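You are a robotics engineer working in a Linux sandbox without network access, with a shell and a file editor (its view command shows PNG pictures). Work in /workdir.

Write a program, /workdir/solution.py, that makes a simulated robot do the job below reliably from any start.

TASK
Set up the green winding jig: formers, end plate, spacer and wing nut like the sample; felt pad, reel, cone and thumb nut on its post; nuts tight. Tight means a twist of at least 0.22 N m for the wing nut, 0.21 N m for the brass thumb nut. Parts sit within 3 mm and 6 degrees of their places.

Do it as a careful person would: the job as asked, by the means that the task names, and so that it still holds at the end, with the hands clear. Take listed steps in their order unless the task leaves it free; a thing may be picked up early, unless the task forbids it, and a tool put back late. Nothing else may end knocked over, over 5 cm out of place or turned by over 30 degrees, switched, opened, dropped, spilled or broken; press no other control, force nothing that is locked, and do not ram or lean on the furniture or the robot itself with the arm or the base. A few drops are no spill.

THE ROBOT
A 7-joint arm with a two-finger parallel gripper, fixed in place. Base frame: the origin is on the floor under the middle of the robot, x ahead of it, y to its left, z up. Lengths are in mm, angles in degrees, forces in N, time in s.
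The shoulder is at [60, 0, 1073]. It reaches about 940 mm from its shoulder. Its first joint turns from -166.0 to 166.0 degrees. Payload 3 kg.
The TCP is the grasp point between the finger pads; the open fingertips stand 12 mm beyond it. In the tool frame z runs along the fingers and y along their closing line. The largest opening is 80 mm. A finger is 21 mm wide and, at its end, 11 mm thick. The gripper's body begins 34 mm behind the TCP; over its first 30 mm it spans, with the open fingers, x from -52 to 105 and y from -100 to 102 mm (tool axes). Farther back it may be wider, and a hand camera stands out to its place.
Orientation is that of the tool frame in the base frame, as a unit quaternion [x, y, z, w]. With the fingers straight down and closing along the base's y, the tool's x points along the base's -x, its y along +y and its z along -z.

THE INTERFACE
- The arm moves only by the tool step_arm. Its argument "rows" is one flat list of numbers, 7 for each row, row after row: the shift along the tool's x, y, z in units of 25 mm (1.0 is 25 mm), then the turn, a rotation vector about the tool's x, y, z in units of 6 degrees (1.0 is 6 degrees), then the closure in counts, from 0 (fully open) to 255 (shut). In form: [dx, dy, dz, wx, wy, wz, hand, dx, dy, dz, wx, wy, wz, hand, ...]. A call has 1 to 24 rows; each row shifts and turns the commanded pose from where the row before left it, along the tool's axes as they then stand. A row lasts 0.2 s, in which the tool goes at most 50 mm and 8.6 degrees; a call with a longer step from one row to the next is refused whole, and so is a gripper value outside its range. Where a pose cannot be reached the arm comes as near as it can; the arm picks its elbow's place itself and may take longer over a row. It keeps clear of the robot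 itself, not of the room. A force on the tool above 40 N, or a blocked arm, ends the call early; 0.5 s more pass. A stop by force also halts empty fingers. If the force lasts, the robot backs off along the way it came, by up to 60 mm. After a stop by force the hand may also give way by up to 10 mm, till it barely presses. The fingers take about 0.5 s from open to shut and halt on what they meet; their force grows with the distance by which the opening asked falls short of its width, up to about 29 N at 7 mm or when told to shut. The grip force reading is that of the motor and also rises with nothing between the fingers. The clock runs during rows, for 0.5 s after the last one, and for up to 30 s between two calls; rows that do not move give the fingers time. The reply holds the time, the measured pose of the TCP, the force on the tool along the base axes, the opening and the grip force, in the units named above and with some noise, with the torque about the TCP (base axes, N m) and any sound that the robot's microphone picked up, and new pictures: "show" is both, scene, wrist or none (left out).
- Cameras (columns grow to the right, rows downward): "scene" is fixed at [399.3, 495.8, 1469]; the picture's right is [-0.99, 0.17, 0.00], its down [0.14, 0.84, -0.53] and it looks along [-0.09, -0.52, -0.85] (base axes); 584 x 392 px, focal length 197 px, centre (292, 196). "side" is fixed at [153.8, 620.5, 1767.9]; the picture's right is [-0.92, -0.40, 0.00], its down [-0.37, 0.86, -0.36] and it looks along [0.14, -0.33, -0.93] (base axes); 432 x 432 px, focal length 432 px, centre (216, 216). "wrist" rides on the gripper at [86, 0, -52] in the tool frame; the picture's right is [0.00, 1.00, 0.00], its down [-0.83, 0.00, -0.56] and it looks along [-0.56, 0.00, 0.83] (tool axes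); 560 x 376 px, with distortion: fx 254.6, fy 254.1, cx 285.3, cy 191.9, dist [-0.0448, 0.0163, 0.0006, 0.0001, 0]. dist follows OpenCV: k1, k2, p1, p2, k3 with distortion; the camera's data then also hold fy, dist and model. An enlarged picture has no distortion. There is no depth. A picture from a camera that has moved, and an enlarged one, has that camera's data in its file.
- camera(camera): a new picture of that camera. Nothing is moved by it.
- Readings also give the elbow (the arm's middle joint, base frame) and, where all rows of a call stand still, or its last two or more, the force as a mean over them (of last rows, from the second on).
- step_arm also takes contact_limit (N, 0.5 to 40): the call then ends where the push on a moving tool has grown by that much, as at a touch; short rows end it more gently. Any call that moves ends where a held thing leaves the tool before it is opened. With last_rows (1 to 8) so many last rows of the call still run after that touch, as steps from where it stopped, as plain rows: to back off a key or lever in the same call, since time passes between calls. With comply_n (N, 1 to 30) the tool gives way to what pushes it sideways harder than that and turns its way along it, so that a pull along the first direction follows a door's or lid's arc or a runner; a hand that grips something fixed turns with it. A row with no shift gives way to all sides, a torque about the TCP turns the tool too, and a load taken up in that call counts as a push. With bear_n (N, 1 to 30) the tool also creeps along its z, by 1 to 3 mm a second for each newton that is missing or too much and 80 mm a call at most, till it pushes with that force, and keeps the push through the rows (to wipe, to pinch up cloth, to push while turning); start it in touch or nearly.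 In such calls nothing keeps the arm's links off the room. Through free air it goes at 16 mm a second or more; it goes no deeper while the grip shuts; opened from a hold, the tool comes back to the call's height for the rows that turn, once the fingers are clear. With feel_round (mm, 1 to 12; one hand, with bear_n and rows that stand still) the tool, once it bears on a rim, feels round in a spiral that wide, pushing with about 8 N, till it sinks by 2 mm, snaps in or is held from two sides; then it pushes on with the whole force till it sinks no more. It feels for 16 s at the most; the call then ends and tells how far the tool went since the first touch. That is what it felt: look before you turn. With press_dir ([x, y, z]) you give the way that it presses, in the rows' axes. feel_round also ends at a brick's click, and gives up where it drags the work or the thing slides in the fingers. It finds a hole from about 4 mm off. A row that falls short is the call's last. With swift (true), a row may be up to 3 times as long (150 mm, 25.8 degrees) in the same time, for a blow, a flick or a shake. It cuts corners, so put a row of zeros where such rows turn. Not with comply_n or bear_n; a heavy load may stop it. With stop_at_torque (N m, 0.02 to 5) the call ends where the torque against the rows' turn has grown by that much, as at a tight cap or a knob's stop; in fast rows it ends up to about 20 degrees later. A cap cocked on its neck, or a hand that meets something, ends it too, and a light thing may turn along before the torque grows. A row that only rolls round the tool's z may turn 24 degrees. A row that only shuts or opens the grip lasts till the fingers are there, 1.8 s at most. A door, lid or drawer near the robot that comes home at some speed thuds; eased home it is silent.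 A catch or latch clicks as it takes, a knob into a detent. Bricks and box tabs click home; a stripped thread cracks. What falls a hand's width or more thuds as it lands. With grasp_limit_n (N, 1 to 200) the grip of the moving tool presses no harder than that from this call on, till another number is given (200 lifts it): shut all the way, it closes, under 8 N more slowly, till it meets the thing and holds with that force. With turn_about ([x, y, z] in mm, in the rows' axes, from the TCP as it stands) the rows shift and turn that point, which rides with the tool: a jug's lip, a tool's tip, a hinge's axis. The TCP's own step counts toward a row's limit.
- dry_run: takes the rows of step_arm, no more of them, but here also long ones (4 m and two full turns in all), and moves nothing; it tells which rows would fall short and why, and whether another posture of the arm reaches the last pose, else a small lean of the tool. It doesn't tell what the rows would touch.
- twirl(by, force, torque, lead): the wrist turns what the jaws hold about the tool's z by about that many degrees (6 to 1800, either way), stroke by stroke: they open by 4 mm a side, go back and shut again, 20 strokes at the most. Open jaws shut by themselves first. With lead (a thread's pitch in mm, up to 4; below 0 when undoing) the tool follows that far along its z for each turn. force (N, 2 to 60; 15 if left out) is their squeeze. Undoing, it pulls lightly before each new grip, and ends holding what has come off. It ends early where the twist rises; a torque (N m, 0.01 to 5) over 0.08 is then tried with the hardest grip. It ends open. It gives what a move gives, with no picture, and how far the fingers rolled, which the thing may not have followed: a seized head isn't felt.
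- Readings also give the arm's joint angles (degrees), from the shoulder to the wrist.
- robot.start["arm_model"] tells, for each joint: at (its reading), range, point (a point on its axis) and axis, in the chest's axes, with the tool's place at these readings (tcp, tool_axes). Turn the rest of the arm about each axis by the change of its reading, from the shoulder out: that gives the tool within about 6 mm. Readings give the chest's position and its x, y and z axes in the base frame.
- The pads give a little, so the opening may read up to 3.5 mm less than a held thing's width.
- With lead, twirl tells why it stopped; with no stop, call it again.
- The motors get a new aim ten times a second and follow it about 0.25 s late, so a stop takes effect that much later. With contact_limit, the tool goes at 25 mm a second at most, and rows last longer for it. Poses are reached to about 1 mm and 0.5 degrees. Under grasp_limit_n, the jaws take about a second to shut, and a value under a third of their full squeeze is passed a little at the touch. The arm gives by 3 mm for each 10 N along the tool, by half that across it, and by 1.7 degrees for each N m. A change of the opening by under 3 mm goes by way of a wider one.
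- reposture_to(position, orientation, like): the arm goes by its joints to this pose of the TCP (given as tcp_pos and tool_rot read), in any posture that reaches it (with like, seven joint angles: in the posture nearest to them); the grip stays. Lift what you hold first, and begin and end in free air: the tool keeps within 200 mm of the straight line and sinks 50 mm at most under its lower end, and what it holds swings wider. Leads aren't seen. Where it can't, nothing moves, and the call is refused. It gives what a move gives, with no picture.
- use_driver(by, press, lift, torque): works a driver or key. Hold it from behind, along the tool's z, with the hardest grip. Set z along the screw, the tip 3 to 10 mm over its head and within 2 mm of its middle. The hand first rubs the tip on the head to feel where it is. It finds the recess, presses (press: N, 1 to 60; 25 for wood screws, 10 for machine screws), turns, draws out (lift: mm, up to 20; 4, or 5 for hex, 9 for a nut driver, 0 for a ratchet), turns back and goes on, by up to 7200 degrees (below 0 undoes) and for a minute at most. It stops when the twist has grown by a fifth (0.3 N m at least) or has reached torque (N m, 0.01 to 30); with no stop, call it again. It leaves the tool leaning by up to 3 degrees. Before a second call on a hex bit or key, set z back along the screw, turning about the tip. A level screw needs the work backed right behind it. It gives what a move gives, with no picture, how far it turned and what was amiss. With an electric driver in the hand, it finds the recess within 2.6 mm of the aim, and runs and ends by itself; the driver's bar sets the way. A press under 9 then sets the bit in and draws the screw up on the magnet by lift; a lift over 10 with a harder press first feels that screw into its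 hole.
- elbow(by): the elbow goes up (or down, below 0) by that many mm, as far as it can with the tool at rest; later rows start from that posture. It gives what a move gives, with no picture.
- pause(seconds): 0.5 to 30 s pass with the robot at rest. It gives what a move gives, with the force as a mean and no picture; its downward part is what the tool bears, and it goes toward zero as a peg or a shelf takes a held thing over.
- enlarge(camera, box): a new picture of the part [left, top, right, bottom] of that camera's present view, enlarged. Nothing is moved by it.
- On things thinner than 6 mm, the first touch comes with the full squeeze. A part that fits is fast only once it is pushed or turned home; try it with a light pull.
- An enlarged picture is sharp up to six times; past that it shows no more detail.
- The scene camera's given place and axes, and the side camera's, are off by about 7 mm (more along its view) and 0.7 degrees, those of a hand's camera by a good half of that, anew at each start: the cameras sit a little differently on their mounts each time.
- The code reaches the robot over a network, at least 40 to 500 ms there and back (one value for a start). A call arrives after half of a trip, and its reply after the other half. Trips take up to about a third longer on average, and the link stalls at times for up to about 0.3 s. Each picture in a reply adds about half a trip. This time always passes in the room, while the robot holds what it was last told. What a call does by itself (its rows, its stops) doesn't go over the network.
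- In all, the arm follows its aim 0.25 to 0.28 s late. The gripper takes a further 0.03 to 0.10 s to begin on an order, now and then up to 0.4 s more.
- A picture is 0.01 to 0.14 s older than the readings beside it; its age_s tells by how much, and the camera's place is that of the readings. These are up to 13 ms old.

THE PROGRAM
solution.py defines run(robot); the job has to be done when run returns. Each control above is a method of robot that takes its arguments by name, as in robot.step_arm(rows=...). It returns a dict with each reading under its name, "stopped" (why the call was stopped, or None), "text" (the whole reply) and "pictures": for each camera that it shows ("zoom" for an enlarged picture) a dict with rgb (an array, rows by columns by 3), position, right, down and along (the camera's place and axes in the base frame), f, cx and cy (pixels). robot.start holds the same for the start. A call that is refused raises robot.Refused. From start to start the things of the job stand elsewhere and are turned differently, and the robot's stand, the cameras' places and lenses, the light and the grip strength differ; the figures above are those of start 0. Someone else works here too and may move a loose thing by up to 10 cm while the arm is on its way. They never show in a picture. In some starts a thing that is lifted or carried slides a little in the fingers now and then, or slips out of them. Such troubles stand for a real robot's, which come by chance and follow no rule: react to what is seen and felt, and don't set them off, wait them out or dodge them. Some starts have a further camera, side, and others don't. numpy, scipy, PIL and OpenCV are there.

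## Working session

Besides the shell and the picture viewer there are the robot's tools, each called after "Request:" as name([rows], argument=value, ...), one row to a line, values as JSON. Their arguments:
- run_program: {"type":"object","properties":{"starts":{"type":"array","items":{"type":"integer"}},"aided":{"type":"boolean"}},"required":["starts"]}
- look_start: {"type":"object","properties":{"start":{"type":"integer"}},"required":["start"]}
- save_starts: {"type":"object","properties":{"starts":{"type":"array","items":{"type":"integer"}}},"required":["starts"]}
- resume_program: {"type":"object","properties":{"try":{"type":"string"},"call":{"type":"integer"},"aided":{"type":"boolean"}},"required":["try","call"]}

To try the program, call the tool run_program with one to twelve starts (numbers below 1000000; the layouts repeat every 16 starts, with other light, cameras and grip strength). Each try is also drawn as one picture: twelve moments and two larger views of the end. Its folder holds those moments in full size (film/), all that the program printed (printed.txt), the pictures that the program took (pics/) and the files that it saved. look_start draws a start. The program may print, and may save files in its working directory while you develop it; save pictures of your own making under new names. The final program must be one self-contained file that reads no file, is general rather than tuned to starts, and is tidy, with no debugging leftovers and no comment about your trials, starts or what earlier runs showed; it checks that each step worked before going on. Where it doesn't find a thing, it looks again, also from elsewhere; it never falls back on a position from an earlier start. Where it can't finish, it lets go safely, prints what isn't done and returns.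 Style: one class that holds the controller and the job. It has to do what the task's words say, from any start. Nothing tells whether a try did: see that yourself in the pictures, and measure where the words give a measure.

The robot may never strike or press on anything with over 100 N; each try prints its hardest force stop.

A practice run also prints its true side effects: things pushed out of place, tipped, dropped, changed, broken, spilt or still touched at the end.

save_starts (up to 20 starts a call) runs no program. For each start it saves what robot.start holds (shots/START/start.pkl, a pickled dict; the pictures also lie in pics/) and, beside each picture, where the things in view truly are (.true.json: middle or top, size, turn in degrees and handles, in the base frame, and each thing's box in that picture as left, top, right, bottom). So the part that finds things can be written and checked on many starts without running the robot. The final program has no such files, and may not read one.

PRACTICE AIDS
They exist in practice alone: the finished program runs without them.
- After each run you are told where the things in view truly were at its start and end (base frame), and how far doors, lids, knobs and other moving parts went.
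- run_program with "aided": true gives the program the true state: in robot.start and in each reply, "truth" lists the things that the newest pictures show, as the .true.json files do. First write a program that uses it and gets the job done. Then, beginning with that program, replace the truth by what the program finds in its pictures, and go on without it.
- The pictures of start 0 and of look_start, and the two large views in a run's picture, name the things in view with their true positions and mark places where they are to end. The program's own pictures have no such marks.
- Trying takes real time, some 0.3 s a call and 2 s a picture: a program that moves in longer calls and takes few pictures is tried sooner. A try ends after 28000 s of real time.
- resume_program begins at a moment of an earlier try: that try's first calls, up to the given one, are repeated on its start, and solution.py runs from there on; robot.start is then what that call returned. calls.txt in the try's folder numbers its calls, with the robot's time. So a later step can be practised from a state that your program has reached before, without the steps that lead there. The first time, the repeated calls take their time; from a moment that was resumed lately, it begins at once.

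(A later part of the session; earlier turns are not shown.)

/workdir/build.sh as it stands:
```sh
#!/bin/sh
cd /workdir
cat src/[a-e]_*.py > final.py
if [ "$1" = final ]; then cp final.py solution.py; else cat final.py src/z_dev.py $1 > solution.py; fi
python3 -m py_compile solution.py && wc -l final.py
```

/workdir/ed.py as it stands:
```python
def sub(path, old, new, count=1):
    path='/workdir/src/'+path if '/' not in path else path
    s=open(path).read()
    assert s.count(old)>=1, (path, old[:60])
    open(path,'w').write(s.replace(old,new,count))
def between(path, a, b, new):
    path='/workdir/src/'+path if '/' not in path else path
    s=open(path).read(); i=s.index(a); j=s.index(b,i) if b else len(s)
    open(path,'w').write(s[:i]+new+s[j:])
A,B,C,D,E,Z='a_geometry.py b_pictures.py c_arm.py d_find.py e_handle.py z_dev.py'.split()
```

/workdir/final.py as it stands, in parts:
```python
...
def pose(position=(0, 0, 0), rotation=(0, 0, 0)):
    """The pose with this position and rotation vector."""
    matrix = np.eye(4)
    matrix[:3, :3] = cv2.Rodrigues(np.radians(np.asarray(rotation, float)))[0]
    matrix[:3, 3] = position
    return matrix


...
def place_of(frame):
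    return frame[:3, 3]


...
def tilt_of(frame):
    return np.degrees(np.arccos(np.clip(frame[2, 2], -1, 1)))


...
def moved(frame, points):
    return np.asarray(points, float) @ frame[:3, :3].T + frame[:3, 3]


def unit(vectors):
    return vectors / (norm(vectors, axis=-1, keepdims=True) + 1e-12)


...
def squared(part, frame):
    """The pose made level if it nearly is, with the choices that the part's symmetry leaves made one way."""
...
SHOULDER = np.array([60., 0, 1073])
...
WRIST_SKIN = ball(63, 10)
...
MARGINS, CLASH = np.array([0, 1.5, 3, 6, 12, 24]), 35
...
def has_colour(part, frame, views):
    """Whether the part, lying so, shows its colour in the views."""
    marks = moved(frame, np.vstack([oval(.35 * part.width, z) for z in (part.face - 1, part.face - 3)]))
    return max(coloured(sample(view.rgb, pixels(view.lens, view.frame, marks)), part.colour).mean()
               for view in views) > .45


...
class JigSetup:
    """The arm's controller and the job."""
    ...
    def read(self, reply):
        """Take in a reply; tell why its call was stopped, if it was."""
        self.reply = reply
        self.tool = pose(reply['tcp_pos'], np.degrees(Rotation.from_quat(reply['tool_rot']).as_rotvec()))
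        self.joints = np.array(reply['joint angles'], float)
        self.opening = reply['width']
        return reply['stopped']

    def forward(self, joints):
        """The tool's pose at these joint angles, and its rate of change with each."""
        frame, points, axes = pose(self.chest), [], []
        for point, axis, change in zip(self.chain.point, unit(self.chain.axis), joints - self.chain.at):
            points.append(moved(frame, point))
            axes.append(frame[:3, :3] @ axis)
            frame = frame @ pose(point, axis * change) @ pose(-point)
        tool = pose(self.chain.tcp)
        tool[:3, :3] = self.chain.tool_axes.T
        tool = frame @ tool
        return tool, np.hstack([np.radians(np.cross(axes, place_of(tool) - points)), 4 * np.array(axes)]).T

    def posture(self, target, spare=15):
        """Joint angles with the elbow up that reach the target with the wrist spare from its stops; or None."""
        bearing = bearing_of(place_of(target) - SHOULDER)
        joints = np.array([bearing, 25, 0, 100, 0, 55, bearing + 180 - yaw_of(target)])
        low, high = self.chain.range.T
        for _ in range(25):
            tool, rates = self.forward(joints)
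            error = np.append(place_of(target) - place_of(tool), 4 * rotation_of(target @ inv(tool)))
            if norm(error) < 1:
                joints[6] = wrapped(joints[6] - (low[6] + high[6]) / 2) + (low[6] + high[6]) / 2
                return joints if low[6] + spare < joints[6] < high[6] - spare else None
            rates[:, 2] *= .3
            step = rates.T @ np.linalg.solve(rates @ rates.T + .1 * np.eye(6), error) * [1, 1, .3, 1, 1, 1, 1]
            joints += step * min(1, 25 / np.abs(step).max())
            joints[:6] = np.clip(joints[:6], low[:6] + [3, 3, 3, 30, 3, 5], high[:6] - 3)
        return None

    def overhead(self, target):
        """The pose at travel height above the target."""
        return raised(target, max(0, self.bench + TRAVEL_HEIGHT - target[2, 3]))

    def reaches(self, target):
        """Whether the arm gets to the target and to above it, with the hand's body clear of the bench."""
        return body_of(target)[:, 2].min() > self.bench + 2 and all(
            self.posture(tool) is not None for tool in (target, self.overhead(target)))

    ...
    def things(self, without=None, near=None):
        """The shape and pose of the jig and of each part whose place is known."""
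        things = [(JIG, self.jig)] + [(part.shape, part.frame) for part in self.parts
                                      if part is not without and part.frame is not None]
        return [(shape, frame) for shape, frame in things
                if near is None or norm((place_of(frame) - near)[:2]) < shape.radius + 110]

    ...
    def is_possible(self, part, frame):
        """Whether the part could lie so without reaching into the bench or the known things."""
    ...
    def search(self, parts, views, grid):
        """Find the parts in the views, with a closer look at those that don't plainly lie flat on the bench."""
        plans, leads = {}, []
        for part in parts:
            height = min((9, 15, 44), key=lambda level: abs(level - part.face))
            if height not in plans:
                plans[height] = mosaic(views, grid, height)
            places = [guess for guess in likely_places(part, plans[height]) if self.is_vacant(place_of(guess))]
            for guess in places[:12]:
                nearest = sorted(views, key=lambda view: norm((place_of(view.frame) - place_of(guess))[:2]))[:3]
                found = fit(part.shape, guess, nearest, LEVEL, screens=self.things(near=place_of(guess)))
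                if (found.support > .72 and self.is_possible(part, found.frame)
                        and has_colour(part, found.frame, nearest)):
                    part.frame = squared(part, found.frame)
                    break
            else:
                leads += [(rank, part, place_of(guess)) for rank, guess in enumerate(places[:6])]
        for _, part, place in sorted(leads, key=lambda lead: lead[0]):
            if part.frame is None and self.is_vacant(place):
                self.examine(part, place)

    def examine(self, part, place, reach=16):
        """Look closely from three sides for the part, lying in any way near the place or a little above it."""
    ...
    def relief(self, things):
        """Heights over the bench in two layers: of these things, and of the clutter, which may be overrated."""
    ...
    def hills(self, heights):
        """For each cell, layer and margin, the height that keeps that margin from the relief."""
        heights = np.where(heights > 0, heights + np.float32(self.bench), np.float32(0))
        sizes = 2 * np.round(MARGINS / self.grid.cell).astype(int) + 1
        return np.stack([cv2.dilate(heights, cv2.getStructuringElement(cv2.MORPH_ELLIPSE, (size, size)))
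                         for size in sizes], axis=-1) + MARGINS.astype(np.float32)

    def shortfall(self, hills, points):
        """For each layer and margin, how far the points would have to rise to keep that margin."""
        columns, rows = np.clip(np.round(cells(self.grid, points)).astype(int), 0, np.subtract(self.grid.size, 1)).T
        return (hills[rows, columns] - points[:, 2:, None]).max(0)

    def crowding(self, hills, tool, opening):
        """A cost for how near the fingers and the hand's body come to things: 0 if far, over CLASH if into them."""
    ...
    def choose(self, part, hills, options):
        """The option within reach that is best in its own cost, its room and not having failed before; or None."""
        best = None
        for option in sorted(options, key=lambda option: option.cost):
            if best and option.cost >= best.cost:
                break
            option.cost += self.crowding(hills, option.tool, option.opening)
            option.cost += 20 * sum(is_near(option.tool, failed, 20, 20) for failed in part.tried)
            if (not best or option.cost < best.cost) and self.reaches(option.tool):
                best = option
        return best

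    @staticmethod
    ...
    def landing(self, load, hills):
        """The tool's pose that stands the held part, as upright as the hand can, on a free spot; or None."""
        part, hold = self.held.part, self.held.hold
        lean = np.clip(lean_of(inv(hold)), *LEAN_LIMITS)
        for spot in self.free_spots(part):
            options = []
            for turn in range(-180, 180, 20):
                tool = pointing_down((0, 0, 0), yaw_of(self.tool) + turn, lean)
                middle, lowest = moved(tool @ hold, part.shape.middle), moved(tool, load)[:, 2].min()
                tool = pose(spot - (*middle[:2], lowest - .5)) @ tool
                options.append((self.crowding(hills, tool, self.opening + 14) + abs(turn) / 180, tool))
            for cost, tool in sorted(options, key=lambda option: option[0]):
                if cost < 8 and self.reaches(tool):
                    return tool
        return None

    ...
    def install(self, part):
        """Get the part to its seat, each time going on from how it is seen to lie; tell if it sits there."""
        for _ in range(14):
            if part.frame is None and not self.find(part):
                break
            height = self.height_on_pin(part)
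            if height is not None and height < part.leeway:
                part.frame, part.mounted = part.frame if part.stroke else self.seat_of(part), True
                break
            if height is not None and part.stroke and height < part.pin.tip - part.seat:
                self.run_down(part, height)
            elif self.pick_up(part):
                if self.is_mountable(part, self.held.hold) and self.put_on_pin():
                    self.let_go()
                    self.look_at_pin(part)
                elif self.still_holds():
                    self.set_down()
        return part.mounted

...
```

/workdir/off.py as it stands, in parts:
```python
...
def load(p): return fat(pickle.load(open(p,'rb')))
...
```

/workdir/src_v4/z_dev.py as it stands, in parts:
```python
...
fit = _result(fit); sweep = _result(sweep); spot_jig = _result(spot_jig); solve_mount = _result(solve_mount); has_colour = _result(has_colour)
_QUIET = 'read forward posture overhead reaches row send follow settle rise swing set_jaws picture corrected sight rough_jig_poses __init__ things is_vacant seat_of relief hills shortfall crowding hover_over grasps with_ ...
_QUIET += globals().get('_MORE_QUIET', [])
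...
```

View /workdir/runs/059_start184/film.png

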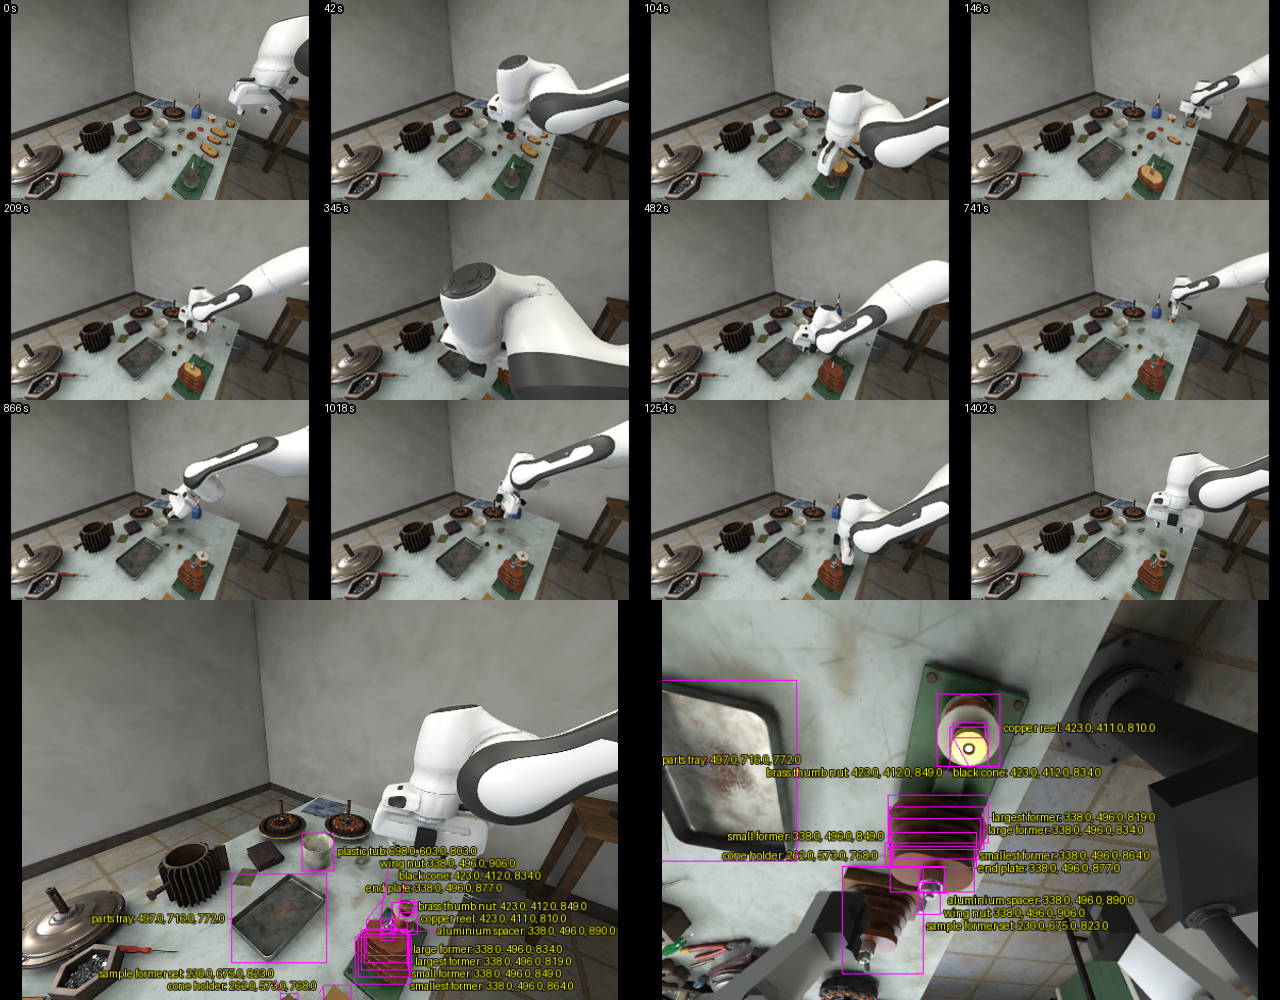

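```bash
cd /workdir && awk 'NR>1590 && NR<2215' runs/059_start184/log.txt | grep -E "> (install|pick_up|draw|find|examine |map_bench|search|look_again)|< (look_again|examine |pick_up)|= fit|has_colour" | grep -vE "= fit <.*support=0\.[0-4]" | cut -c1-200 | head -130
```

```text
           = fit [view101] {frame=<422.9 412.7 780.5 y-135.0 t0.0> support=0.90 evidence=114.99}
           = fit [view101] {frame=<423.1 411.8 782.5 y-135.0 t0.0> support=0.71 evidence=75.89}
         < look_again [{frame=<422.9 412.7 780.5 y-135.0 t0.0> support=0.90 evidence=114.99} view101] cpu 0.1 real 1059
     > install reel 
       > pick_up reel 
         > look_again reel [<782.9 172.8 760.5 y135.4 t0.0>] reach=6
           = fit [view102] {frame=<783.6 171.9 760.5 y135.4 t0.0> support=0.76 evidence=218.83}
         < look_again [{frame=<783.6 171.9 760.5 y135.4 t0.0> support=0.76 evidence=218.83} view102] cpu 0.1 real 1068
       < pick_up True cpu 0.7 real 1074
           = fit [view103] {frame=<-6.2 -0.2 -37.8 y-105.0 t0.0> support=0.73 evidence=178.81}
           = fit [view103] {frame=<-6.2 -0.2 -37.8 y-105.0 t0.0> support=0.72 evidence=177.95}
           = fit [view103] {frame=<-6.8 -0.2 -38.3 y-105.0 t0.0> support=0.80 evidence=213.94}
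           = fit [view103] {frame=<-6.8 -0.2 -38.3 y-105.0 t0.0> support=0.79 evidence=212.83}
           = fit [view103] {frame=<-6.8 -0.3 -38.3 y-105.1 t0.1> support=0.79 evidence=208.95}
           = fit [view103] {frame=<-6.6 -0.2 -35.9 y-104.9 t4.9> support=0.72 evidence=176.16}
           = fit [view103] {frame=<-7.5 -0.1 -42.2 y-105.0 t6.4> support=0.57 evidence=110.64}
           = fit [view103] {frame=<-6.8 -0.3 -38.3 y-105.0 t0.1> support=0.79 evidence=210.22}
         > look_again reel [<422.5 412.8 788.5 y-135.0 t0.0> <422.5 412.8 790.5 y-135.0 t0.0> <422.5 412.8 792.5 y-135.0 t0.0> <422.5 412.8 794.5 y-135.0 t0.0> <422.5 412.8 796.5 y-135.0 t0.0> <422.5 
           = fit [view104] {frame=<422.8 412.4 788.5 y-135.0 t0.0> support=0.80 evidence=230.78}
           = fit [view104] {frame=<423.2 411.6 790.5 y-135.0 t0.0> support=0.66 evidence=158.12}
         < look_again [{frame=<422.8 412.4 788.5 y-135.0 t0.0> support=0.80 evidence=230.78} view104] cpu 0.1 real 1095
     > install cone 
       > pick_up cone 
         > look_again cone [<493.9 532.9 760.5 y137.9 t0.0> <493.9 532.9 776.5 y137.9 t0.0>] reach=6
           = fit [view105] {frame=<489.6 538.1 776.5 y137.9 t0.0> support=0.01 evidence=-73.35}
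           = fit [view105] {frame=<489.0 533.0 760.5 y137.9 t0.0> support=0.02 evidence=-53.48}
         < look_again [{frame=<489.0 533.0 760.5 y137.9 t0.0> support=0.02 evidence=-53.48} view105] cpu 0.1 real 1103
       < pick_up False cpu 0.8 real 1103
       > find cone 
         > search [cone] [view106 view107 view108 view109] {matrix=<313.9 352.9 760.5 y0.0 t0.0> size=[240 240] cell=1.50} 
           = fit [view106 view107 view109] {frame=<550.8 567.7 760.5 y-1.0 t0.0> support=0.67 evidence=57.99}
           = fit [view106 view107 view109] {frame=<670.4 624.6 760.5 y1.2 t0.0> support=0.36 evidence=1.57}
           = fit [view108 view109 view107] {frame=<312.7 364.6 760.5 y-4.4 t0.0> support=0.31 evidence=-8.80}
           = fit [view109 view106 view108] {frame=<613.9 352.9 760.5 y0.0 t0.0> support=0.00 evidence=0.00}
           = fit [view106 view109 view107] {frame=<674.1 413.2 760.5 y-2.3 t0.0> support=0.99 evidence=2.31}
           = has_colour  True
       > pick_up cone 
         > look_again cone [<674.1 413.2 760.5 y-2.3 t0.0> <674.1 413.2 776.5 y-2.3 t0.0>] reach=6
           = fit [view110] {frame=<668.3 409.7 776.5 y-2.3 t0.0> support=0.12 evidence=-50.53}
           = fit [view110] {frame=<674.7 416.7 760.5 y-2.3 t0.0> support=0.20 evidence=-24.13}
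         < look_again [{frame=<674.7 416.7 760.5 y-2.3 t0.0> support=0.20 evidence=-24.13} view110] cpu 0.0 real 1126
       < pick_up False cpu 0.4 real 1126
       > find cone 
         > search [cone] [view111 view112 view113 view114] {matrix=<494.1 233.2 760.5 y0.0 t0.0> size=[240 240] cell=1.50} 
           = fit [view112 view113 view111] {frame=<550.5 568.1 760.5 y0.7 t0.0> support=0.67 evidence=56.20}
           = fit [view112 view111 view113] {frame=<709.9 541.4 760.5 y-6.2 t0.0> support=0.33 evidence=-4.50}
           = fit [view111 view114 view112] {frame=<794.7 412.3 760.5 y2.7 t0.0> support=0.33 evidence=-2.39}
           = fit [view114 view111 view113] {frame=<818.0 234.0 760.5 y2.6 t0.0> support=0.32 evidence=-0.24}
           = fit [view111 view114 view112] {frame=<827.4 372.0 760.5 y8.3 t0.0> support=0.23 evidence=-15.94}
           = fit [view111 view112 view113] {frame=<686.1 432.3 760.5 y2.1 t0.0> support=0.48 evidence=23.37}
           = fit [view112 view113 view111] {frame=<654.0 590.3 760.5 y-11.3 t0.0> support=0.40 evidence=8.68}
           = fit [view111 view112 view114] {frame=<799.7 495.7 760.5 y-3.9 t0.0> support=0.31 evidence=-7.83}
           = fit [view111 view112 view114] {frame=<832.1 482.6 760.5 y13.1 t0.0> support=0.44 evidence=19.31}
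           = fit [view111 view114 view112] {frame=<853.1 314.2 760.5 y-1.0 t0.0> support=0.18 evidence=-21.14}
           > examine cone [551.1, 567.7, 760.5] 
             = fit [view115 view116 view117] {frame=<546.8 569.8 759.5 y8.5 t18.3> support=0.39 evidence=7.11}
             = fit [view115 view116 view117] {frame=<551.4 568.3 774.6 y177.1 t5.5> support=0.35 evidence=-0.40}
             = fit [view115 view116 view117] {frame=<552.7 566.9 778.7 y-2.9 t20.2> support=0.38 evidence=7.30}
             = fit [view115 view116 view117] {frame=<544.8 565.1 764.5 y31.9 t37.7> support=0.90 evidence=87.93}
             = fit [view115 view116 view117] {frame=<551.8 567.1 776.2 y-62.5 t20.6> support=0.35 evidence=0.10}
             = fit [view115 view116 view117] {frame=<557.3 570.0 781.9 y32.9 t37.7> support=0.62 evidence=59.68}
             = fit [view115 view116 view117] {frame=<557.3 570.0 781.9 y3.0 t37.7> support=0.62 evidence=59.30}
             = fit [view115 view116 view117] {frame=<551.3 567.4 775.3 y-112.8 t11.6> support=0.37 evidence=4.79}
             = fit [view115 view116 view117] {frame=<552.3 568.7 776.7 y61.1 t10.6> support=0.34 evidence=-1.99}
             = fit [view115 view116 view117] {frame=<551.3 568.8 774.6 y126.9 t9.3> support=0.34 evidence=-1.66}
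             = fit [view115 view116 view117] {frame=<551.3 567.4 775.4 y-172.6 t7.4> support=0.37 evidence=4.70}
             = fit [view115 view116 view117] {frame=<552.7 566.8 778.6 y-36.0 t20.3> support=0.38 evidence=6.28}
             = fit [view115 view116 view117] {frame=<548.4 571.0 761.6 y-58.5 t20.7> support=0.41 evidence=10.10}
             = fit [view115 view116 view117] {frame=<544.8 565.1 764.5 y3.2 t37.8> support=0.90 evidence=88.22}
             = fit [view115 view116 view117] {frame=<551.7 566.8 775.5 y-54.4 t28.6> support=0.30 evidence=-12.16}
             = fit [view115 view116 view117] {frame=<545.7 570.0 759.3 y7.0 t22.3> support=0.41 evidence=10.12}
             = fit [view115 view116 view117] {frame=<548.3 571.6 762.5 y-63.1 t25.0> support=0.43 evidence=14.37}
             = fit [view115 view116 view117] {frame=<548.6 571.0 761.8 y-117.8 t20.7> support=0.43 evidence=12.97}
             = fit [view115 view116 view117] {frame=<551.8 567.4 774.5 y-93.0 t37.1> support=0.30 evidence=-12.69}
             = fit [view115 view116 view117] {frame=<545.9 569.9 759.3 y-27.2 t21.1> support=0.41 evidence=10.18}
             = fit [view115 view116 view117] {frame=<546.6 556.1 779.0 y-112.1 t119.8> support=0.31 evidence=-8.00}
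             = fit [view115 view116 view117] {frame=<549.6 562.0 779.0 y-113.4 t34.2> support=0.32 evidence=-7.56}
             = fit [view115 view116 view117] {frame=<550.1 569.2 761.2 y-175.0 t8.7> support=0.44 evidence=16.11}
             = fit [view115 view116 view117] {frame=<550.8 567.7 760.5 y8.7 t0.0> support=0.41 evidence=10.97}
             = fit [view115] {frame=<544.8 565.1 764.5 y3.2 t37.8> support=0.89 evidence=94.46}
             = fit [view116] {frame=<544.8 565.1 764.5 y3.2 t37.8> support=0.90 evidence=84.56}
             = fit [view117] {frame=<544.8 565.1 764.5 y3.2 t37.8> support=0.90 evidence=86.37}
             = has_colour  True
           < examine True cpu 3.8 real 1156
       > pick_up cone 
         > draw_clear cone array 
       < pick_up False cpu 2.6 real 1178
       > find cone 
         > search [cone] [view118 view119 view120 view121] {matrix=<364.8 385.1 760.5 y0.0 t0.0> size=[240 240] cell=1.50} 
           = fit [view118 view119 view121] {frame=<558.7 564.5 760.5 y-2.8 t0.0> support=0.73 evidence=66.99}
           = has_colour  True
       > pick_up cone 
         > look_again cone [<558.7 564.5 760.5 y-2.8 t0.0> <558.7 564.5 776.5 y-2.8 t0.0>] reach=6
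           = fit [view122] {frame=<559.4 564.6 776.5 y-2.8 t0.0> support=0.31 evidence=-8.23}
           = fit [view122] {frame=<559.0 564.0 760.5 y-2.8 t0.0> support=0.35 evidence=-0.39}
         < look_again [{frame=<559.0 564.0 760.5 y-2.8 t0.0> support=0.35 evidence=-0.39} view122] cpu 0.1 real 1202
       < pick_up False cpu 2.6 real 1202
       > find cone 
         > search [cone] [view123 view124 view125] {matrix=<378.7 384.5 760.5 y0.0 t0.0> size=[240 240] cell=1.50} 
           = fit [view124 view123 view125] {frame=<558.4 564.3 760.5 y0.2 t0.0> support=0.78 evidence=73.22}
           = has_colour  True
       > pick_up cone 
         > look_again cone [<558.4 564.3 760.5 y0.2 t0.0> <558.4 564.3 776.5 y0.2 t0.0>] reach=6
           = fit [view126] {frame=<559.0 564.3 776.5 y0.2 t0.0> support=0.37 evidence=3.90}
           = fit [view126] {frame=<558.9 564.5 760.5 y0.2 t0.0> support=0.58 evidence=35.96}
         < look_again [{frame=<558.9 564.5 760.5 y0.2 t0.0> support=0.58 evidence=35.96} view126] cpu 0.1 real 1227
       < pick_up False cpu 3.9 real 1236
       > pick_up cone 
         > look_again cone [<558.9 564.5 760.5 y0.2 t0.0> <558.9 564.5 776.5 y0.2 t0.0>] reach=6
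           = fit [view127] {frame=<559.2 564.4 760.5 y0.2 t0.0> support=0.47 evidence=15.44}
           = fit [view127] {frame=<558.5 567.8 776.5 y0.2 t0.0> support=0.33 evidence=-3.82}
         < look_again [{frame=<559.2 564.4 760.5 y0.2 t0.0> support=0.47 evidence=15.44} view127] cpu 0.1 real 1249
       < pick_up False cpu 2.8 real 1249
       > find cone 
         > search [cone] [view128 view129 view130] {matrix=<378.9 384.5 760.5 y0.0 t0.0> size=[240 240] cell=1.50} 
           = fit [view129 view128 view130] {frame=<558.6 564.8 760.5 y4.4 t0.0> support=0.76 evidence=71.33}
           = has_colour  True
       > pick_up cone 
       < pick_up False cpu 4.1 real 1277
       > pick_up cone 
         > look_again cone [<558.6 564.8 760.5 y4.4 t0.0> <558.6 564.8 776.5 y4.4 t0.0>] reach=6
           = fit [view131] {frame=<559.8 564.1 776.5 y4.4 t0.0> support=0.31 evidence=-8.49}
           = fit [view131] {frame=<556.6 560.2 760.5 y4.4 t0.0> support=0.25 evidence=-16.88}
         < look_again [{frame=<559.8 564.1 776.5 y4.4 t0.0> support=0.31 evidence=-8.49} view131] cpu 0.0 real 1292
       < pick_up False cpu 3.6 real 1292
       > find cone 
         > search [cone] [view132 view133 view134] {matrix=<378.6 384.8 760.5 y0.0 t0.0> size=[240 240] cell=1.50} 
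           = fit [view133 view132 view134] {frame=<558.7 564.5 760.5 y2.5 t0.0> support=0.77 evidence=73.79}
           = has_colour  True
       > pick_up cone 
```

```bash
cd /workdir && ls -d runs/0[45]*_start* | wc -l; grep -H "blocked" runs/0[345]*_start*/log.txt | grep "#" | sed -E 's/runs\/([^/]*)\/log.txt: */\1 /; s/F \[.*w [0-9.]+ [0-9.]+ q/q/' | cut -c1-200; grep -n "def fit" -A48 src/b_pictures.py | head -80
```

```text
91
031_start50 #54 step 13 {'contact_limit': 4} t111 <845.4 66.6 800.7 y-37.2 t20.8> q [9, 58, -4, 75, -19, 34, -121] stopped in row 12: the arm was blocked (forearm on something outside); 
037_start81 #95 step 23 {'contact_limit': 4} t184 <623.4 339.4 794.7 y-61.7 t132.2> q [44, 50, -2, 89, -50, 66, -45] stopped in row 23: the arm was blocked (forearm on something outside); 
043_start114 #107 step 14 {'contact_limit': 4} t209 <833.4 59.5 810.0 y4.3 t129.8> q [4, 57, 1, 96, 2, -23, -183] stopped in row 14: the arm was blocked; the commanded pose is now the  
055_start82 #89 step 12 {'contact_limit': 4} t168 <859.7 83.7 795.6 y-40.9 t42.4> q [17, 61, -19, 81, -42, 0, -90] stopped in row 11: the arm was blocked (hand on something outside); th 
055_start82 #516 step 4  t1015 <864.1 102.3 885.9 y-22.6 t42.7> q [6, 49, 0, 90, -8, -2, -150] stopped in row 4: the arm was blocked (forearm on something outside);  
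055_start82 #539 step 19 {'contact_limit': 4} t1068 <864.4 148.9 879.3 y4.5 t131.8> q [19, 52, -11, 79, -64, 22, -105] stopped in row 4: the arm was blocked (forearm on something outside);  
055_start82 #543 step 4  t1081 <863.7 104.3 883.3 y-22.4 t42.3> q [6, 50, 0, 90, -8, -2, -150] stopped in row 4: the arm was blocked (forearm on something outside);  
055_start82 #566 step 22 {'contact_limit': 4} t1148 <874.5 101.2 848.6 y160.2 t37.0> q [6, 55, 2, 82, 9, 6, 12] stopped in row 13: the arm was blocked (forearm on something outside); 
056_start82 #6 step 8 {'bear_n': 6, 'press_dir': [-0.3420201433256687, -1.2246467991473532e-16, 0.9396926207859084]} t797 <867.1 86.8 807.4 y5.9 t21.2> q [6, 59, 0, 73, -1, 27, -180] stopped in row 3:
057_start82 #6 step 8 {'bear_n': 6, 'press_dir': [-0.3420201433256687, -1.2246467991473532e-16, 0.9396926207859084]} t793 <867.6 86.9 806.2 y6.1 t20.9> q [6, 60, 0, 72, 1, 28, -180] stopped in row 3: 
057_start82 #99 step 21 {'contact_limit': 4} t982 <853.1 78.1 870.0 y136.4 t36.6> q [12, 48, -10, 89, -27, 9, 72] stopped in row 8: the arm was blocked (forearm on something outside);  
057_start82 #111 step 4  t1012 <866.1 98.6 890.2 y6.9 t44.2> q [7, 49, 0, 90, -4, -4, -176] stopped in row 4: the arm was blocked (forearm on something outside);  
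057_start82 #142 step 4  t1082 <859.0 94.4 893.9 y-5.4 t44.2> q [15, 48, -14, 90, -36, 0, -129] stopped in row 4: the arm was blocked (forearm on something outside);  
057_start82 #160 step 20 {'contact_limit': 4} t1121 <852.8 73.4 856.4 y-46.1 t42.4> q [14, 51, -14, 86, -52, 7, -82] stopped in row 9: the arm was blocked (forearm on something outside);  
059_start184 #500 step 4  t910 <557.2 555.4 893.9 y49.0 t133.7> q [47, 40, 0, 109, -7, -16, -175] stopped in row 4: the arm was blocked (forearm on something outside);  
059_start184 #516 step 4  t944 <558.3 554.3 887.1 y48.3 t44.3> q [48, 41, -1, 108, -8, -13, -172] stopped in row 4: the arm was blocked (forearm on something outside);  
133:def fit(shape, frame, views, freedom, spans=(2.5, 1.5, .8, .8), screens=()):
134-    """Fit a pose to the edges in the views; freedom is its room to shift along the axes and to turn about them.
135-
136-    support is the share of the outline that lies on edges, evidence the length of it less a part of the rest.
137-    """
138-    centre, stiffness, change = moved(frame, shape.middle), np.array(freedom, float) ** -2, np.zeros(6)
139-
140-    def changed(values):
141-        return pose(centre + values[:3], values[3:]) @ pose(-centre) @ frame
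142-
143-    def misses(values):
144-        return np.concatenate([((pixels(m.view.lens, m.view.frame, moved(changed(values), m.points)) - m.targets)
145-                                * m.across).sum(1) for m in matches])
146-
147-    for span in spans:
148-        matches = [m for m in (match_edges(shape, changed(change), view, span, screens) for view in views) if m]
149-        if not matches:
150-            return Record(frame=frame, support=0., evidence=0.)
151-        trust = np.concatenate([m.lengths * m.strength / m.blur ** 2 for m in matches])
152-        blur = np.concatenate([np.full(len(m.points), m.blur) for m in matches])
153-        now, step = misses(change), np.zeros(6)
154-        slopes = np.column_stack([(misses(change + .01 * nudge) - now) / .01 for nudge in np.eye(6)])
155-        for _ in range(4):
156-            weights = trust / (1 + ((now + slopes @ step) / np.maximum(span / 3, blur / 2)) ** 2)
157-            step = -np.linalg.solve(slopes.T * weights @ slopes + np.diag(stiffness),
158-                                    slopes.T * weights @ now + stiffness * change)
159-        change = change + step
160-    lengths = np.concatenate([m.lengths for m in matches])
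161-    agreement = np.concatenate([m.strength for m in matches]) * np.exp(-(misses(change) / blur) ** 2 / 2)
162-    return Record(frame=changed(change), support=lengths @ agreement / lengths.sum(),
163-                  evidence=lengths @ (agreement - .35) / len(views))
164-
165-
166-def best_fit(shape, guesses, views, freedom, screens=()):
167-    return max((fit(shape, guess, views, freedom, screens=screens) for guess in guesses), key=lambda f: f.evidence)
168-
169-
170-def solve_mount(jig, views):
171-    """The jig's pose and the camera's offset from its given mount that best explain all views; or None."""
172-    marks, sightings = JIG.points[::10], []
173-    for view in views:
174-        shown = sample(view.clear, pixels(view.lens, view.frame, moved(jig, marks))) > .99
175-        if shown.mean() > .5:
176-            own = fit(JIG, sweep(JIG, [view], [jig], 26, cell=2)[0], [view], (20, 20, 20, 3, 3, 3), (5, 3, 2, 1))
177-            if own.support > .45:
178-                sightings.append((view, marks[shown], pixels(view.lens, view.frame, moved(own.frame, marks[shown]))))
179-
180-    def unpack(values):
181-        return jig @ pose(values[:3], values[3] * Z), pose(values[4:7], values[7:])
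```

```bash
cd /workdir && cat > tmp/qs.py <<'EOF'
# quick-search acceptances: support, evidence per part
import glob,re,collections
R=collections.defaultdict(list)
for d in sorted(glob.glob('runs/0[45]*_start*/log.txt')):
    L=open(d).read().split('\n'); stack=[]
    for i,l in enumerate(L):
        s=l.strip()
        if s.startswith('> '): stack.append(s)
        elif s.startswith('< ') and stack: stack.pop()
        elif s.startswith('= has_colour  True') and stack and stack[-1].startswith('> search'):
            m=re.search(r'support=([0-9.]+) evidence=(-?[0-9.]+)',L[i-1])
            if m: R['first' if len(stack)<=4 and not any('find ' in x for x in stack) else 'again'].append((float(m.group(2)),float(m.group(1)),d.split('/')[1]))
import numpy as np
for k,v in R.items():
    a=np.array([x[:2] for x in v]); print(k,len(v),'evidence pct',np.percentile(a[:,0],[0,1,5,25,50]).round(),'support pct',np.percentile(a[:,1],[0,5,25,50,75]))
    print(sorted(v)[:12])
EOF
python3 tmp/qs.py; awk '/> install wing nut/{f=1} /> install felt/{f=0} f' runs/059_start183/log.txt | grep -E "> (pick_up|draw|set_down|put_on)|< (look_again|examine |pick_up|choose|lower|way_out)|STOPTEXT" | cut -c1-170 | head -90
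```

```text
first 684 evidence pct [ 46.  52.  66.  94. 224.] support pct [0.72 0.75 0.81 0.86 0.89]
[(46.21, 0.75, '048_start146'), (46.57, 0.76, '047_start130'), (48.74, 0.75, '041_start117'), (49.02, 0.77, '059_start178'), (49.15, 0.76, '059_start177'), (50.62, 0.77, '059_start181'), (50.95, 0.75, '043_start114'), (52.76, 0.79, '048_start145'), (53.19, 0.8, '055_start129'), (55.06, 0.83, '059_start82'), (55.47, 0.82, '047_start129'), (55.69, 0.78, '047_start133')]
again 79 evidence pct [  2.   4.  61.  85. 194.] support pct [0.73 0.76 0.82 0.86 0.9 ]
[(2.31, 0.99, '059_start184'), (4.71, 0.97, '057_start82'), (42.56, 0.76, '055_start141'), (53.82, 0.76, '048_start142'), (61.99, 0.87, '059_start182'), (66.99, 0.73, '059_start184'), (67.53, 0.82, '055_start95'), (67.59, 0.78, '048_start142'), (71.33, 0.76, '059_start184'), (71.68, 0.76, '059_start184'), (73.22, 0.78, '059_start184'), (73.79, 0.77, '059_start184')]
       > pick_up wing nut 
         < choose {tool=<338.2 -678.4 773.5 y86.8 t0.0> hold=<0.0 0.0 13.5 y90.0 t0.0> span=36.80 opening=50.80 cost=5.23} cpu 0.1 real 650
         < look_again [{frame=<337.6 -678.3 760.0 y-3.4 t0.0> support=0.84 evidence=97.92} view69] cpu 0.0 real 659
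         < lower 0.10 cpu 0.0 real 662
       < pick_up True cpu 0.3 real 664
       > set_down  
             STOPTEXT stopped in row 8: the held thing left the tool; the commanded pose is now the measured one
           < examine False cpu 11.2 real 710
           < examine False cpu 10.6 real 742
           < examine True cpu 9.2 real 774
       > pick_up wing nut 
         < choose {tool=<375.4 -675.8 777.4 y-14.2 t128.0> hold=<2.0 0.0 2.4 y-180.0 t52.1> span=15.88 opening=22.88 cost=29.30} cpu 0.1 real 774
         < look_again [{frame=<378.5 -676.4 777.5 y166.9 t0.7> support=0.87 evidence=86.80} view83] cpu 0.0 real 790
             STOPTEXT stopped in row 15: the force on the tool changed by as much as was asked; the commanded pose now lies on the row's line, as far along as the tool go
             STOPTEXT stopped in row 3: the force on the tool changed by as much as was asked; the commanded pose now lies on the row's line, as far along as the tool got
         < lower 85.86 cpu 0.0 real 796
       < pick_up False cpu 0.3 real 796
       > pick_up wing nut 
         < choose {tool=<380.1 -669.5 777.4 y-103.1 t134.0> hold=<5.0 -0.0 5.0 y90.0 t46.7> span=36.81 opening=50.81 cost=33.87} cpu 0.2 real 796
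         < look_again [{frame=<378.7 -676.7 777.5 y166.8 t0.7> support=0.81 evidence=88.94} view84] cpu 0.0 real 808
         < lower -0.11 cpu 0.0 real 811
       < pick_up True cpu 0.4 real 813
       > set_down  
             STOPTEXT stopped in row 3: the held thing left the tool; the commanded pose is now the measured one
           < examine False cpu 9.7 real 853
           < examine False cpu 10.7 real 882
           < examine True cpu 8.5 real 913
       > pick_up wing nut 
         < choose {tool=<391.2 -731.6 783.4 y93.5 t36.8> hold=<11.4 3.6 10.6 y90.0 t57.6> span=33.23 opening=47.23 cost=82.15} cpu 1.0 real 914
         < look_again [{frame=<390.4 -727.7 767.9 y-8.2 t89.4> support=0.74 evidence=93.29} view97] cpu 0.0 real 926
             STOPTEXT stopped in row 8: the force on the tool changed by as much as was asked; the commanded pose now lies on the row's line, as far along as the tool got
         < lower 1.38 cpu 0.0 real 933
       < pick_up False cpu 1.1 real 936
           < examine True cpu 10.5 real 972
       > pick_up wing nut 
         < choose {tool=<383.7 -735.1 776.5 y91.3 t20.0> hold=<-0.0 -0.0 5.6 y90.0 t37.3> span=31.96 opening=45.96 cost=40.93} cpu 1.2 real 974
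         > draw_clear wing nut array 
           < way_out <-18.0 41.2 0.0 y0.0 t0.0> cpu 0.0 real 974
           < choose {tool=<384.0 -742.4 793.4 y-78.4 t37.0> opening=0 cost=25.23} cpu 0.1 real 974
               STOPTEXT stopped in row 23: the force on the tool changed by as much as was asked; the commanded pose now lies on the row's line, as far along as the tool 
               STOPTEXT stopped in row 1: the force on the tool changed by as much as was asked; the commanded pose now lies on the row's line, as far along as the tool g
           < lower 3.00 cpu 0.0 real 1000
       < pick_up False cpu 1.5 real 1004
           < examine True cpu 10.0 real 1037
       > pick_up wing nut 
         < choose {tool=<379.2 -736.7 783.2 y88.7 t27.6> hold=<9.4 -3.9 12.3 y90.0 t69.7> span=29.58 opening=43.58 cost=39.95} cpu 0.5 real 1037
         < look_again [{frame=<379.4 -731.7 768.0 y5.7 t90.3> support=0.83 evidence=95.96} view108] cpu 0.0 real 1052
             STOPTEXT stopped in row 17: the force on the tool changed by as much as was asked; the commanded pose now lies on the row's line, as far along as the tool go
             STOPTEXT stopped in row 2: the force on the tool changed by as much as was asked; the commanded pose now lies on the row's line, as far along as the tool got
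         < lower 48.14 cpu 0.0 real 1058
       < pick_up False cpu 0.6 real 1058
       > pick_up wing nut 
         < choose {tool=<378.7 -735.8 783.9 y-95.1 t35.2> hold=<-11.2 4.2 11.3 y-90.0 t59.7> span=32.40 opening=46.40 cost=46.28} cpu 0.5 real 1059
         < look_again [{frame=<379.8 -731.9 768.0 y5.6 t90.3> support=0.77 evidence=80.33} view109] cpu 0.1 real 1070
             STOPTEXT stopped in row 9: the force on the tool changed by as much as was asked; the commanded pose now lies on the row's line, as far along as the tool got
         < lower 1.71 cpu 0.0 real 1075
       < pick_up False cpu 0.7 real 1078
           < examine True cpu 11.2 real 1112
       > pick_up wing nut 
         < choose {tool=<390.0 -746.2 777.6 y-100.3 t134.0> hold=<-6.1 0.1 2.8 y-90.0 t11.5> span=33.95 opening=47.95 cost=79.19} cpu 1.0 real 1113
         > draw_clear wing nut array 
           < way_out <-18.1 41.2 0.0 y0.0 t0.0> cpu 0.0 real 1113
           < choose {tool=<389.5 -747.4 793.4 y-78.2 t44.0> opening=0 cost=48.25} cpu 0.1 real 1113
           < lower -0.33 cpu 0.0 real 1135
       < pick_up False cpu 1.3 real 1140
           < examine True cpu 11.7 real 1172
       > pick_up wing nut 
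         < choose {tool=<385.8 -724.8 776.4 y109.4 t20.0> hold=<0.3 -0.0 17.3 y90.0 t20.0> span=36.80 opening=50.80 cost=14.97} cpu 1.0 real 1173
         < look_again [{frame=<387.4 -730.1 760.0 y19.2 t0.0> support=0.85 evidence=112.07} view120] cpu 0.1 real 1188
         < lower 1.53 cpu 0.0 real 1196
       < pick_up True cpu 1.2 real 1197
       > set_down  
         < lower 1.00 cpu 0.0 real 1209
         < examine True cpu 1.3 real 1223
       > pick_up wing nut 
         < choose {tool=<301.0 -628.3 773.5 y19.4 t0.0> hold=<-0.0 0.0 13.5 y0.0 t0.0> span=15.80 opening=29.80 cost=0.00} cpu 0.1 real 1223
         < look_again [{frame=<300.7 -628.1 760.0 y18.7 t0.0> support=0.84 evidence=80.85} view124] cpu 0.1 real 1234
         < lower -0.30 cpu 0.0 real 1238
       < pick_up True cpu 0.3 real 1239
       > put_on_pin  
               STOPTEXT stopped in row 2: the force on the tool changed by as much as was asked; the commanded pose now lies on the row's line, as far along as the tool g
               STOPTEXT stopped in row 1: the force on the tool changed by as much as was asked; the commanded pose now lies on the row's line, as far along as the tool g
           < lower 2.80 cpu 0.0 real 1261
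             STOPTEXT stopped in row 4: it sank and bears again, or is held from two sides; the commanded pose is now the measured one
         < look_again [{frame=<532.0 -302.8 906.0 y127.3 t0.0> support=0.81 evidence=83.64} view126] cpu 0.5 real 1283
           < lower -0.50 cpu 0.0 real 1292
             < look_again [{frame=<530.4 -303.9 902.0 y-158.4 t0.0> support=0.84 evidence=81.29} view127] cpu 0.4 real 1390
         < lower -0.53 cpu 0.0 real 1708
           STOPTEXT stopped in row 3: the torque grew by the amount asked; the commanded pose is now the measured one
           STOPTEXT stopped in row 16: the torque grew by the amount asked; the commanded pose is now the measured one
```

```bash
cd /workdir && cat > tmp/wr.py <<'EOF'
exec(open('/workdir/final.py').read())
import pickle,glob,re,time
def chainpts(job,joints):
    frame, points, axes = pose(job.chest), [], []
    for point, axis, change in zip(job.chain.point, unit(job.chain.axis), joints - job.chain.at):
        points.append(moved(frame, point)); axes.append(frame[:3, :3] @ axis)
        frame = frame @ pose(point, axis * change) @ pose(-point)
    return np.array(points),np.array(axes)
def mod(tool,fix,k=1.1):
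    out=unit((place_of(tool) - SHOULDER) * (1, 1, 0))
    side = unit(np.cross(tool[:3, 2], out - k * Z))
    if fix: side*=np.sign(side@np.cross(-Z,out))
    return moved(tool, -207 * Z) - 88 * np.cross(side, tool[:3, 2]), side
rows=[]
for d in sorted(glob.glob('runs/05[59]_start*'))+sorted(glob.glob('runs/048_start*')):
    st=pickle.load(open(sorted(glob.glob(d+'/state_*'))[0],'rb')); job=JigSetup.__new__(JigSetup); vars(job).update(st)
    for l in open(d+'/log.txt'):
        if 'contact_limit' in l or 'blocked' in l:
            m=re.search(r' q \[(.*?)\]',l)
            if not m: continue
            q=np.array(m.group(1).split(','),float); tool,_=job.forward(q)
            if 180-tilt_of(tool)<15: continue
            P,A=chainpts(job,q)
            j=job.posture(tool,spare=0); e=np.nan
            if j is not None: e=norm(chainpts(job,j)[0][5]-P[5])
            rows.append([q[5],q[4],180-tilt_of(tool),norm(mod(tool,0)[0]-P[5]),norm(mod(tool,1)[0]-P[5]),e,'blocked' in l, mod(tool,1)[1]@A[5]])
print(job.chain.range.tolist()); print(moved(inv(tool),P[3:]).round(), (A[3:]@tool[:3,:3]).round(2))
R=np.array(rows,float)
for lo,hi in ((-90,0),(0,15),(15,30),(30,50),(50,200)):
    s=R[(R[:,0]>=lo)&(R[:,0]<hi)]
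    print(lo,hi,len(s),'now',np.percentile(s[:,3],[50,90,100]).round(),'sign',np.percentile(s[:,4],[50,90,100]).round(),'posture',np.nanpercentile(s[:,5],[50,90,100]).round(), 'axis',np.percentile(s[:,7],[0,50,100]).round(2))
print(R[R[:,6]>0].round())
EOF
python3 tmp/wr.py
```

```text
[[-164.0, 164.0], [-99.0, 99.0], [-164.0, 164.0], [6.0, 174.0], [-164.0, 164.0], [-33.0, 179.0], [-209.0, 119.0]]
[[-453.  461. -365.]
 [-272.  663.  -81.]
 [-272.  663.  -81.]
 [-190.  748.   -9.]] [[ 0.86 -0.47 -0.22]
 [ 0.4   0.35  0.84]
 [ 0.76 -0.65 -0.09]
 [ 0.28  0.19  0.94]]
-90 0 24 now [ 39. 152. 176.] sign [ 38. 102. 158.] posture [ 16.  88. 103.] axis [-1.   -0.91  0.61]
0 15 25 now [ 29. 121. 159.] sign [ 29. 121. 159.] posture [  5. 131. 157.] axis [-1.   -0.94  0.64]
15 30 26 now [ 5. 80. 98.] sign [  5.  87. 173.] posture [  3.  19. 129.] axis [-1.   -1.    0.94]
30 50 45 now [16. 48. 78.] sign [16. 48. 78.] posture [ 1.  5. 91.] axis [-1.   -0.98 -0.6 ]
50 200 29 now [ 4. 18. 35.] sign [ 4. 18. 35.] posture [ 1.  4. 39.] axis [-1.   -1.   -0.92]
[[  0. -42.  42.  44.  44.   7.   1.  -1.]
 [ -2.  -8.  43. 168.  52.   5.   1.  -1.]
 [ 22. -64.  48.  32. 173.   1.   1.   1.]
 [ -2.  -8.  42.  63.  63.   5.   1.  -1.]
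 [  6.   9.  37.  23.  23.   3.   1.  -1.]
 [-16.  -7.  47. 176.   9.  12.   1.  -1.]
 [-13.  -8.  44. 175.  13.  14.   1.  -1.]]
```

```bash
cd /workdir && cp -r src src_v5 && cat > tmp/e69.py <<'EOF'
from ed import *
sub(C,'''        """The tool's pose at these joint angles, and its rate of change with each."""''','''        """The tool's pose at these joint angles, and a point and the direction of each joint's axis."""''')
sub(C,'''        tool = frame @ tool
        return tool, np.hstack([np.radians(np.cross(axes, place_of(tool) - points)), 4 * np.array(axes)]).T
''','''        return frame @ tool, np.array(points), np.array(axes)
''')
sub(C,"            tool, rates = self.forward(joints)\n","            tool, points, axes = self.forward(joints)\n")
sub(C,"            rates[:, 2] *= .3\n","            rates = np.hstack([np.radians(np.cross(axes, place_of(tool) - points)), 4 * axes]).T\n            rates[:, 2] *= .3\n")
sub(C,'''    def overhead(self, target):''','''    def forearm(self, target):
        """Points all over the wrist and the near half of the forearm, with the tool at a target within reach."""
        _, points, axes = self.forward(self.posture(target))
        centres = points[5] + np.outer((0, 70, 140), unit(points[3] - points[5]))
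        return np.vstack([centre + WRIST_SKIN for centre in (*centres, points[5] + 88 * axes[5])])

    def overhead(self, target):''')
sub(D,'''            if (not best or option.cost < best.cost) and self.reaches(option.tool):
                best = option
''','''            if (not best or option.cost < best.cost) and self.reaches(option.tool):
                option.cost += CLASH * (self.shortfall(hills, self.forearm(option.tool))[:, 0] > 0).sum()
                best = best if best and best.cost <= option.cost else option
''')
sub(E,'''                options.append((self.crowding(hills, tool, self.opening + 14) + abs(turn) / 180, tool))
            for cost, tool in sorted(options, key=lambda option: option[0]):
                if cost < 8 and self.reaches(tool):
                    return tool
''','''                options.append(Record(tool=tool, opening=self.opening + 14, cost=abs(turn) / 180))
            best = self.choose(part, hills, options)
            if best and best.cost < 8:
                return best.tool
''')
sub(D,'''"""Find the parts in the views, with a closer look at those that don't plainly lie flat on the bench."""''','''"""Find the parts in the views, with a closer look at those that were lost or don't plainly lie flat."""''')
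sub(D,'''                if (found.support > .72 and self.is_possible(part, found.frame)
                        and has_colour(part, found.frame, nearest)):
                    part.frame = squared(part, found.frame)
''','''                if (found.support > .72 and found.evidence > part.shape.radius and self.is_possible(part, found.frame)
                        and has_colour(part, found.frame, nearest)):
                    part.frame = squared(part, found.frame)
                    if part.last_place is not None:
                        self.examine(part, place_of(part.frame))
''')
sub(E,"for _ in range(14):","for _ in range(20):")
sub(Z,"'read forward posture","'read forward forearm posture")
EOF
PYTHONPATH=. python3 tmp/e69.py; ./build.sh; awk 'length>120' final.py; grep -n "\.forward(" final.py
cat > tmp/wr2.py <<'EOF'
exec(open('/workdir/final.py').read())
import pickle,glob,re,time
# does the forearm model flag the blocked poses, and spare the poses that went through?
for d in sorted(glob.glob('runs/05[59]_start*'))+sorted(glob.glob('runs/048_start*')):
    job=None; n=bad=0
    L=open(d+'/log.txt').read().split('\n')
    states=sorted((int(re.search(r'_(\d+)\.pkl',f).group(1)),f) for f in glob.glob(d+'/state_*'))
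    cur=None
    for l in L:
        m=re.search(r'#(\d+) .* q \[(.*?)\]',l)
        if not m or not ('contact_limit' in l or 'blocked' in l): continue
        f=([s for s in states if s[0]<=int(m.group(1))] or states[:1])[-1][1]
        if f!=cur:
            job=JigSetup.__new__(JigSetup); vars(job).update(pickle.load(open(f,'rb'))); cur=f; hills=job.hills(job.relief(job.things()))
        tool=job.forward(np.array(m.group(2).split(','),float))[0]
        if job.posture(tool) is None: continue
        s=job.shortfall(hills,job.forearm(tool))[:,0]
        if 'blocked' in l or s.max()>0: print(d[5:],m.group(1),'BLOCKED' if 'blocked' in l else 'free',s.round(),round(180-tilt_of(tool)))
EOF
python3 tmp/wr2.py
```

```text
1482 final.py
675:            tool, points, axes = self.forward(joints)
689:        _, points, axes = self.forward(self.posture(target))
055_start82 89 BLOCKED [  14. -809.] 42
055_start82 516 BLOCKED [ -19. -122.] 43
055_start82 532 free [  3. -99.] 36
055_start82 539 BLOCKED [ -12. -151.] 48
055_start82 543 BLOCKED [  -9. -112.] 42
055_start82 566 BLOCKED [  8. -96.] 37
059_start184 500 BLOCKED [ -10. -912.] 47
059_start184 516 BLOCKED [  -4. -907.] 44
059_start82 89 free [   5. -130.] 18
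```

```bash
cd /workdir && sed -i 's/s=job.shortfall(hills,job.forearm(tool))\[:,0\]/s=job.shortfall(hills,job.forearm(tool))[:,4]/' tmp/wr2.py && python3 tmp/wr2.py
```

```text
055_start105 216 free [  6. -85.] 1
055_start129 167 free [   4. -905.] 1
055_start138 58 free [-30.  10.] 11
055_start138 156 free [   1. -909.] 0
055_start138 271 free [   2. -123.] 0
055_start141 296 free [  1. -94.] 0
055_start38 288 free [   1. -915.] 0
055_start82 89 BLOCKED [  78. -797.] 42
055_start82 96 free [  9. -74.] 18
055_start82 97 free [  9. -74.] 18
055_start82 135 free [-11.  14.] 0
055_start82 232 free [-18.  19.] 1
055_start82 490 free [  3. -64.] 10
055_start82 491 free [  3. -64.] 10
055_start82 498 free [  19. -883.] 32
055_start82 499 free [  19. -185.] 31
055_start82 516 BLOCKED [  4. -93.] 43
055_start82 523 free [ 0. 23.] 25
055_start82 524 free [ 0. 23.] 25
055_start82 531 free [ 20. -78.] 36
055_start82 532 free [ 23. -79.] 36
055_start82 539 BLOCKED [ 28. -87.] 48
055_start82 543 BLOCKED [ 12. -82.] 42
055_start82 550 free [ 1. 11.] 25
055_start82 551 free [ 7. 14.] 25
055_start82 558 free [ 1. 23.] 25
055_start82 559 free [ 8. 29.] 24
055_start82 566 BLOCKED [ 25. -68.] 37
055_start95 113 free [  7. -97.] 1
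059_start176 376 free [   4. -907.] 1
059_start177 304 free [-35.   0.] 1
059_start178 96 free [  1. -58.] 1
059_start180 82 free [   1. -104.] 1
059_start181 176 free [   5. -905.] 0
059_start183 181 free [   4. -905.] 0
059_start184 500 BLOCKED [   8. -900.] 47
059_start184 516 BLOCKED [  17. -895.] 44
059_start185 169 free [  6. -91.] 0
059_start186 58 free [-41.   1.] 9
059_start186 174 free [   7. -904.] 0
059_start186 337 free [   8. -135.] 1
059_start82 89 free [ 23. -84.] 18
059_start82 90 free [ 17. -87.] 19
059_start82 116 free [  12. -883.] 18
059_start82 152 free [  1. -75.] 0
048_start138 58 free [-39.  14.] 11
048_start139 148 free [   4. -142.] 0
048_start139 297 free [  3. -89.] 1
048_start143 117 free [   0. -906.] 1
048_start144 301 free [   1. -906.] 1
048_start145 321 free [-27.   3.] 0
048_start151 152 free [   5. -906.] 0
048_start156 307 free [   2. -913.] 0
```

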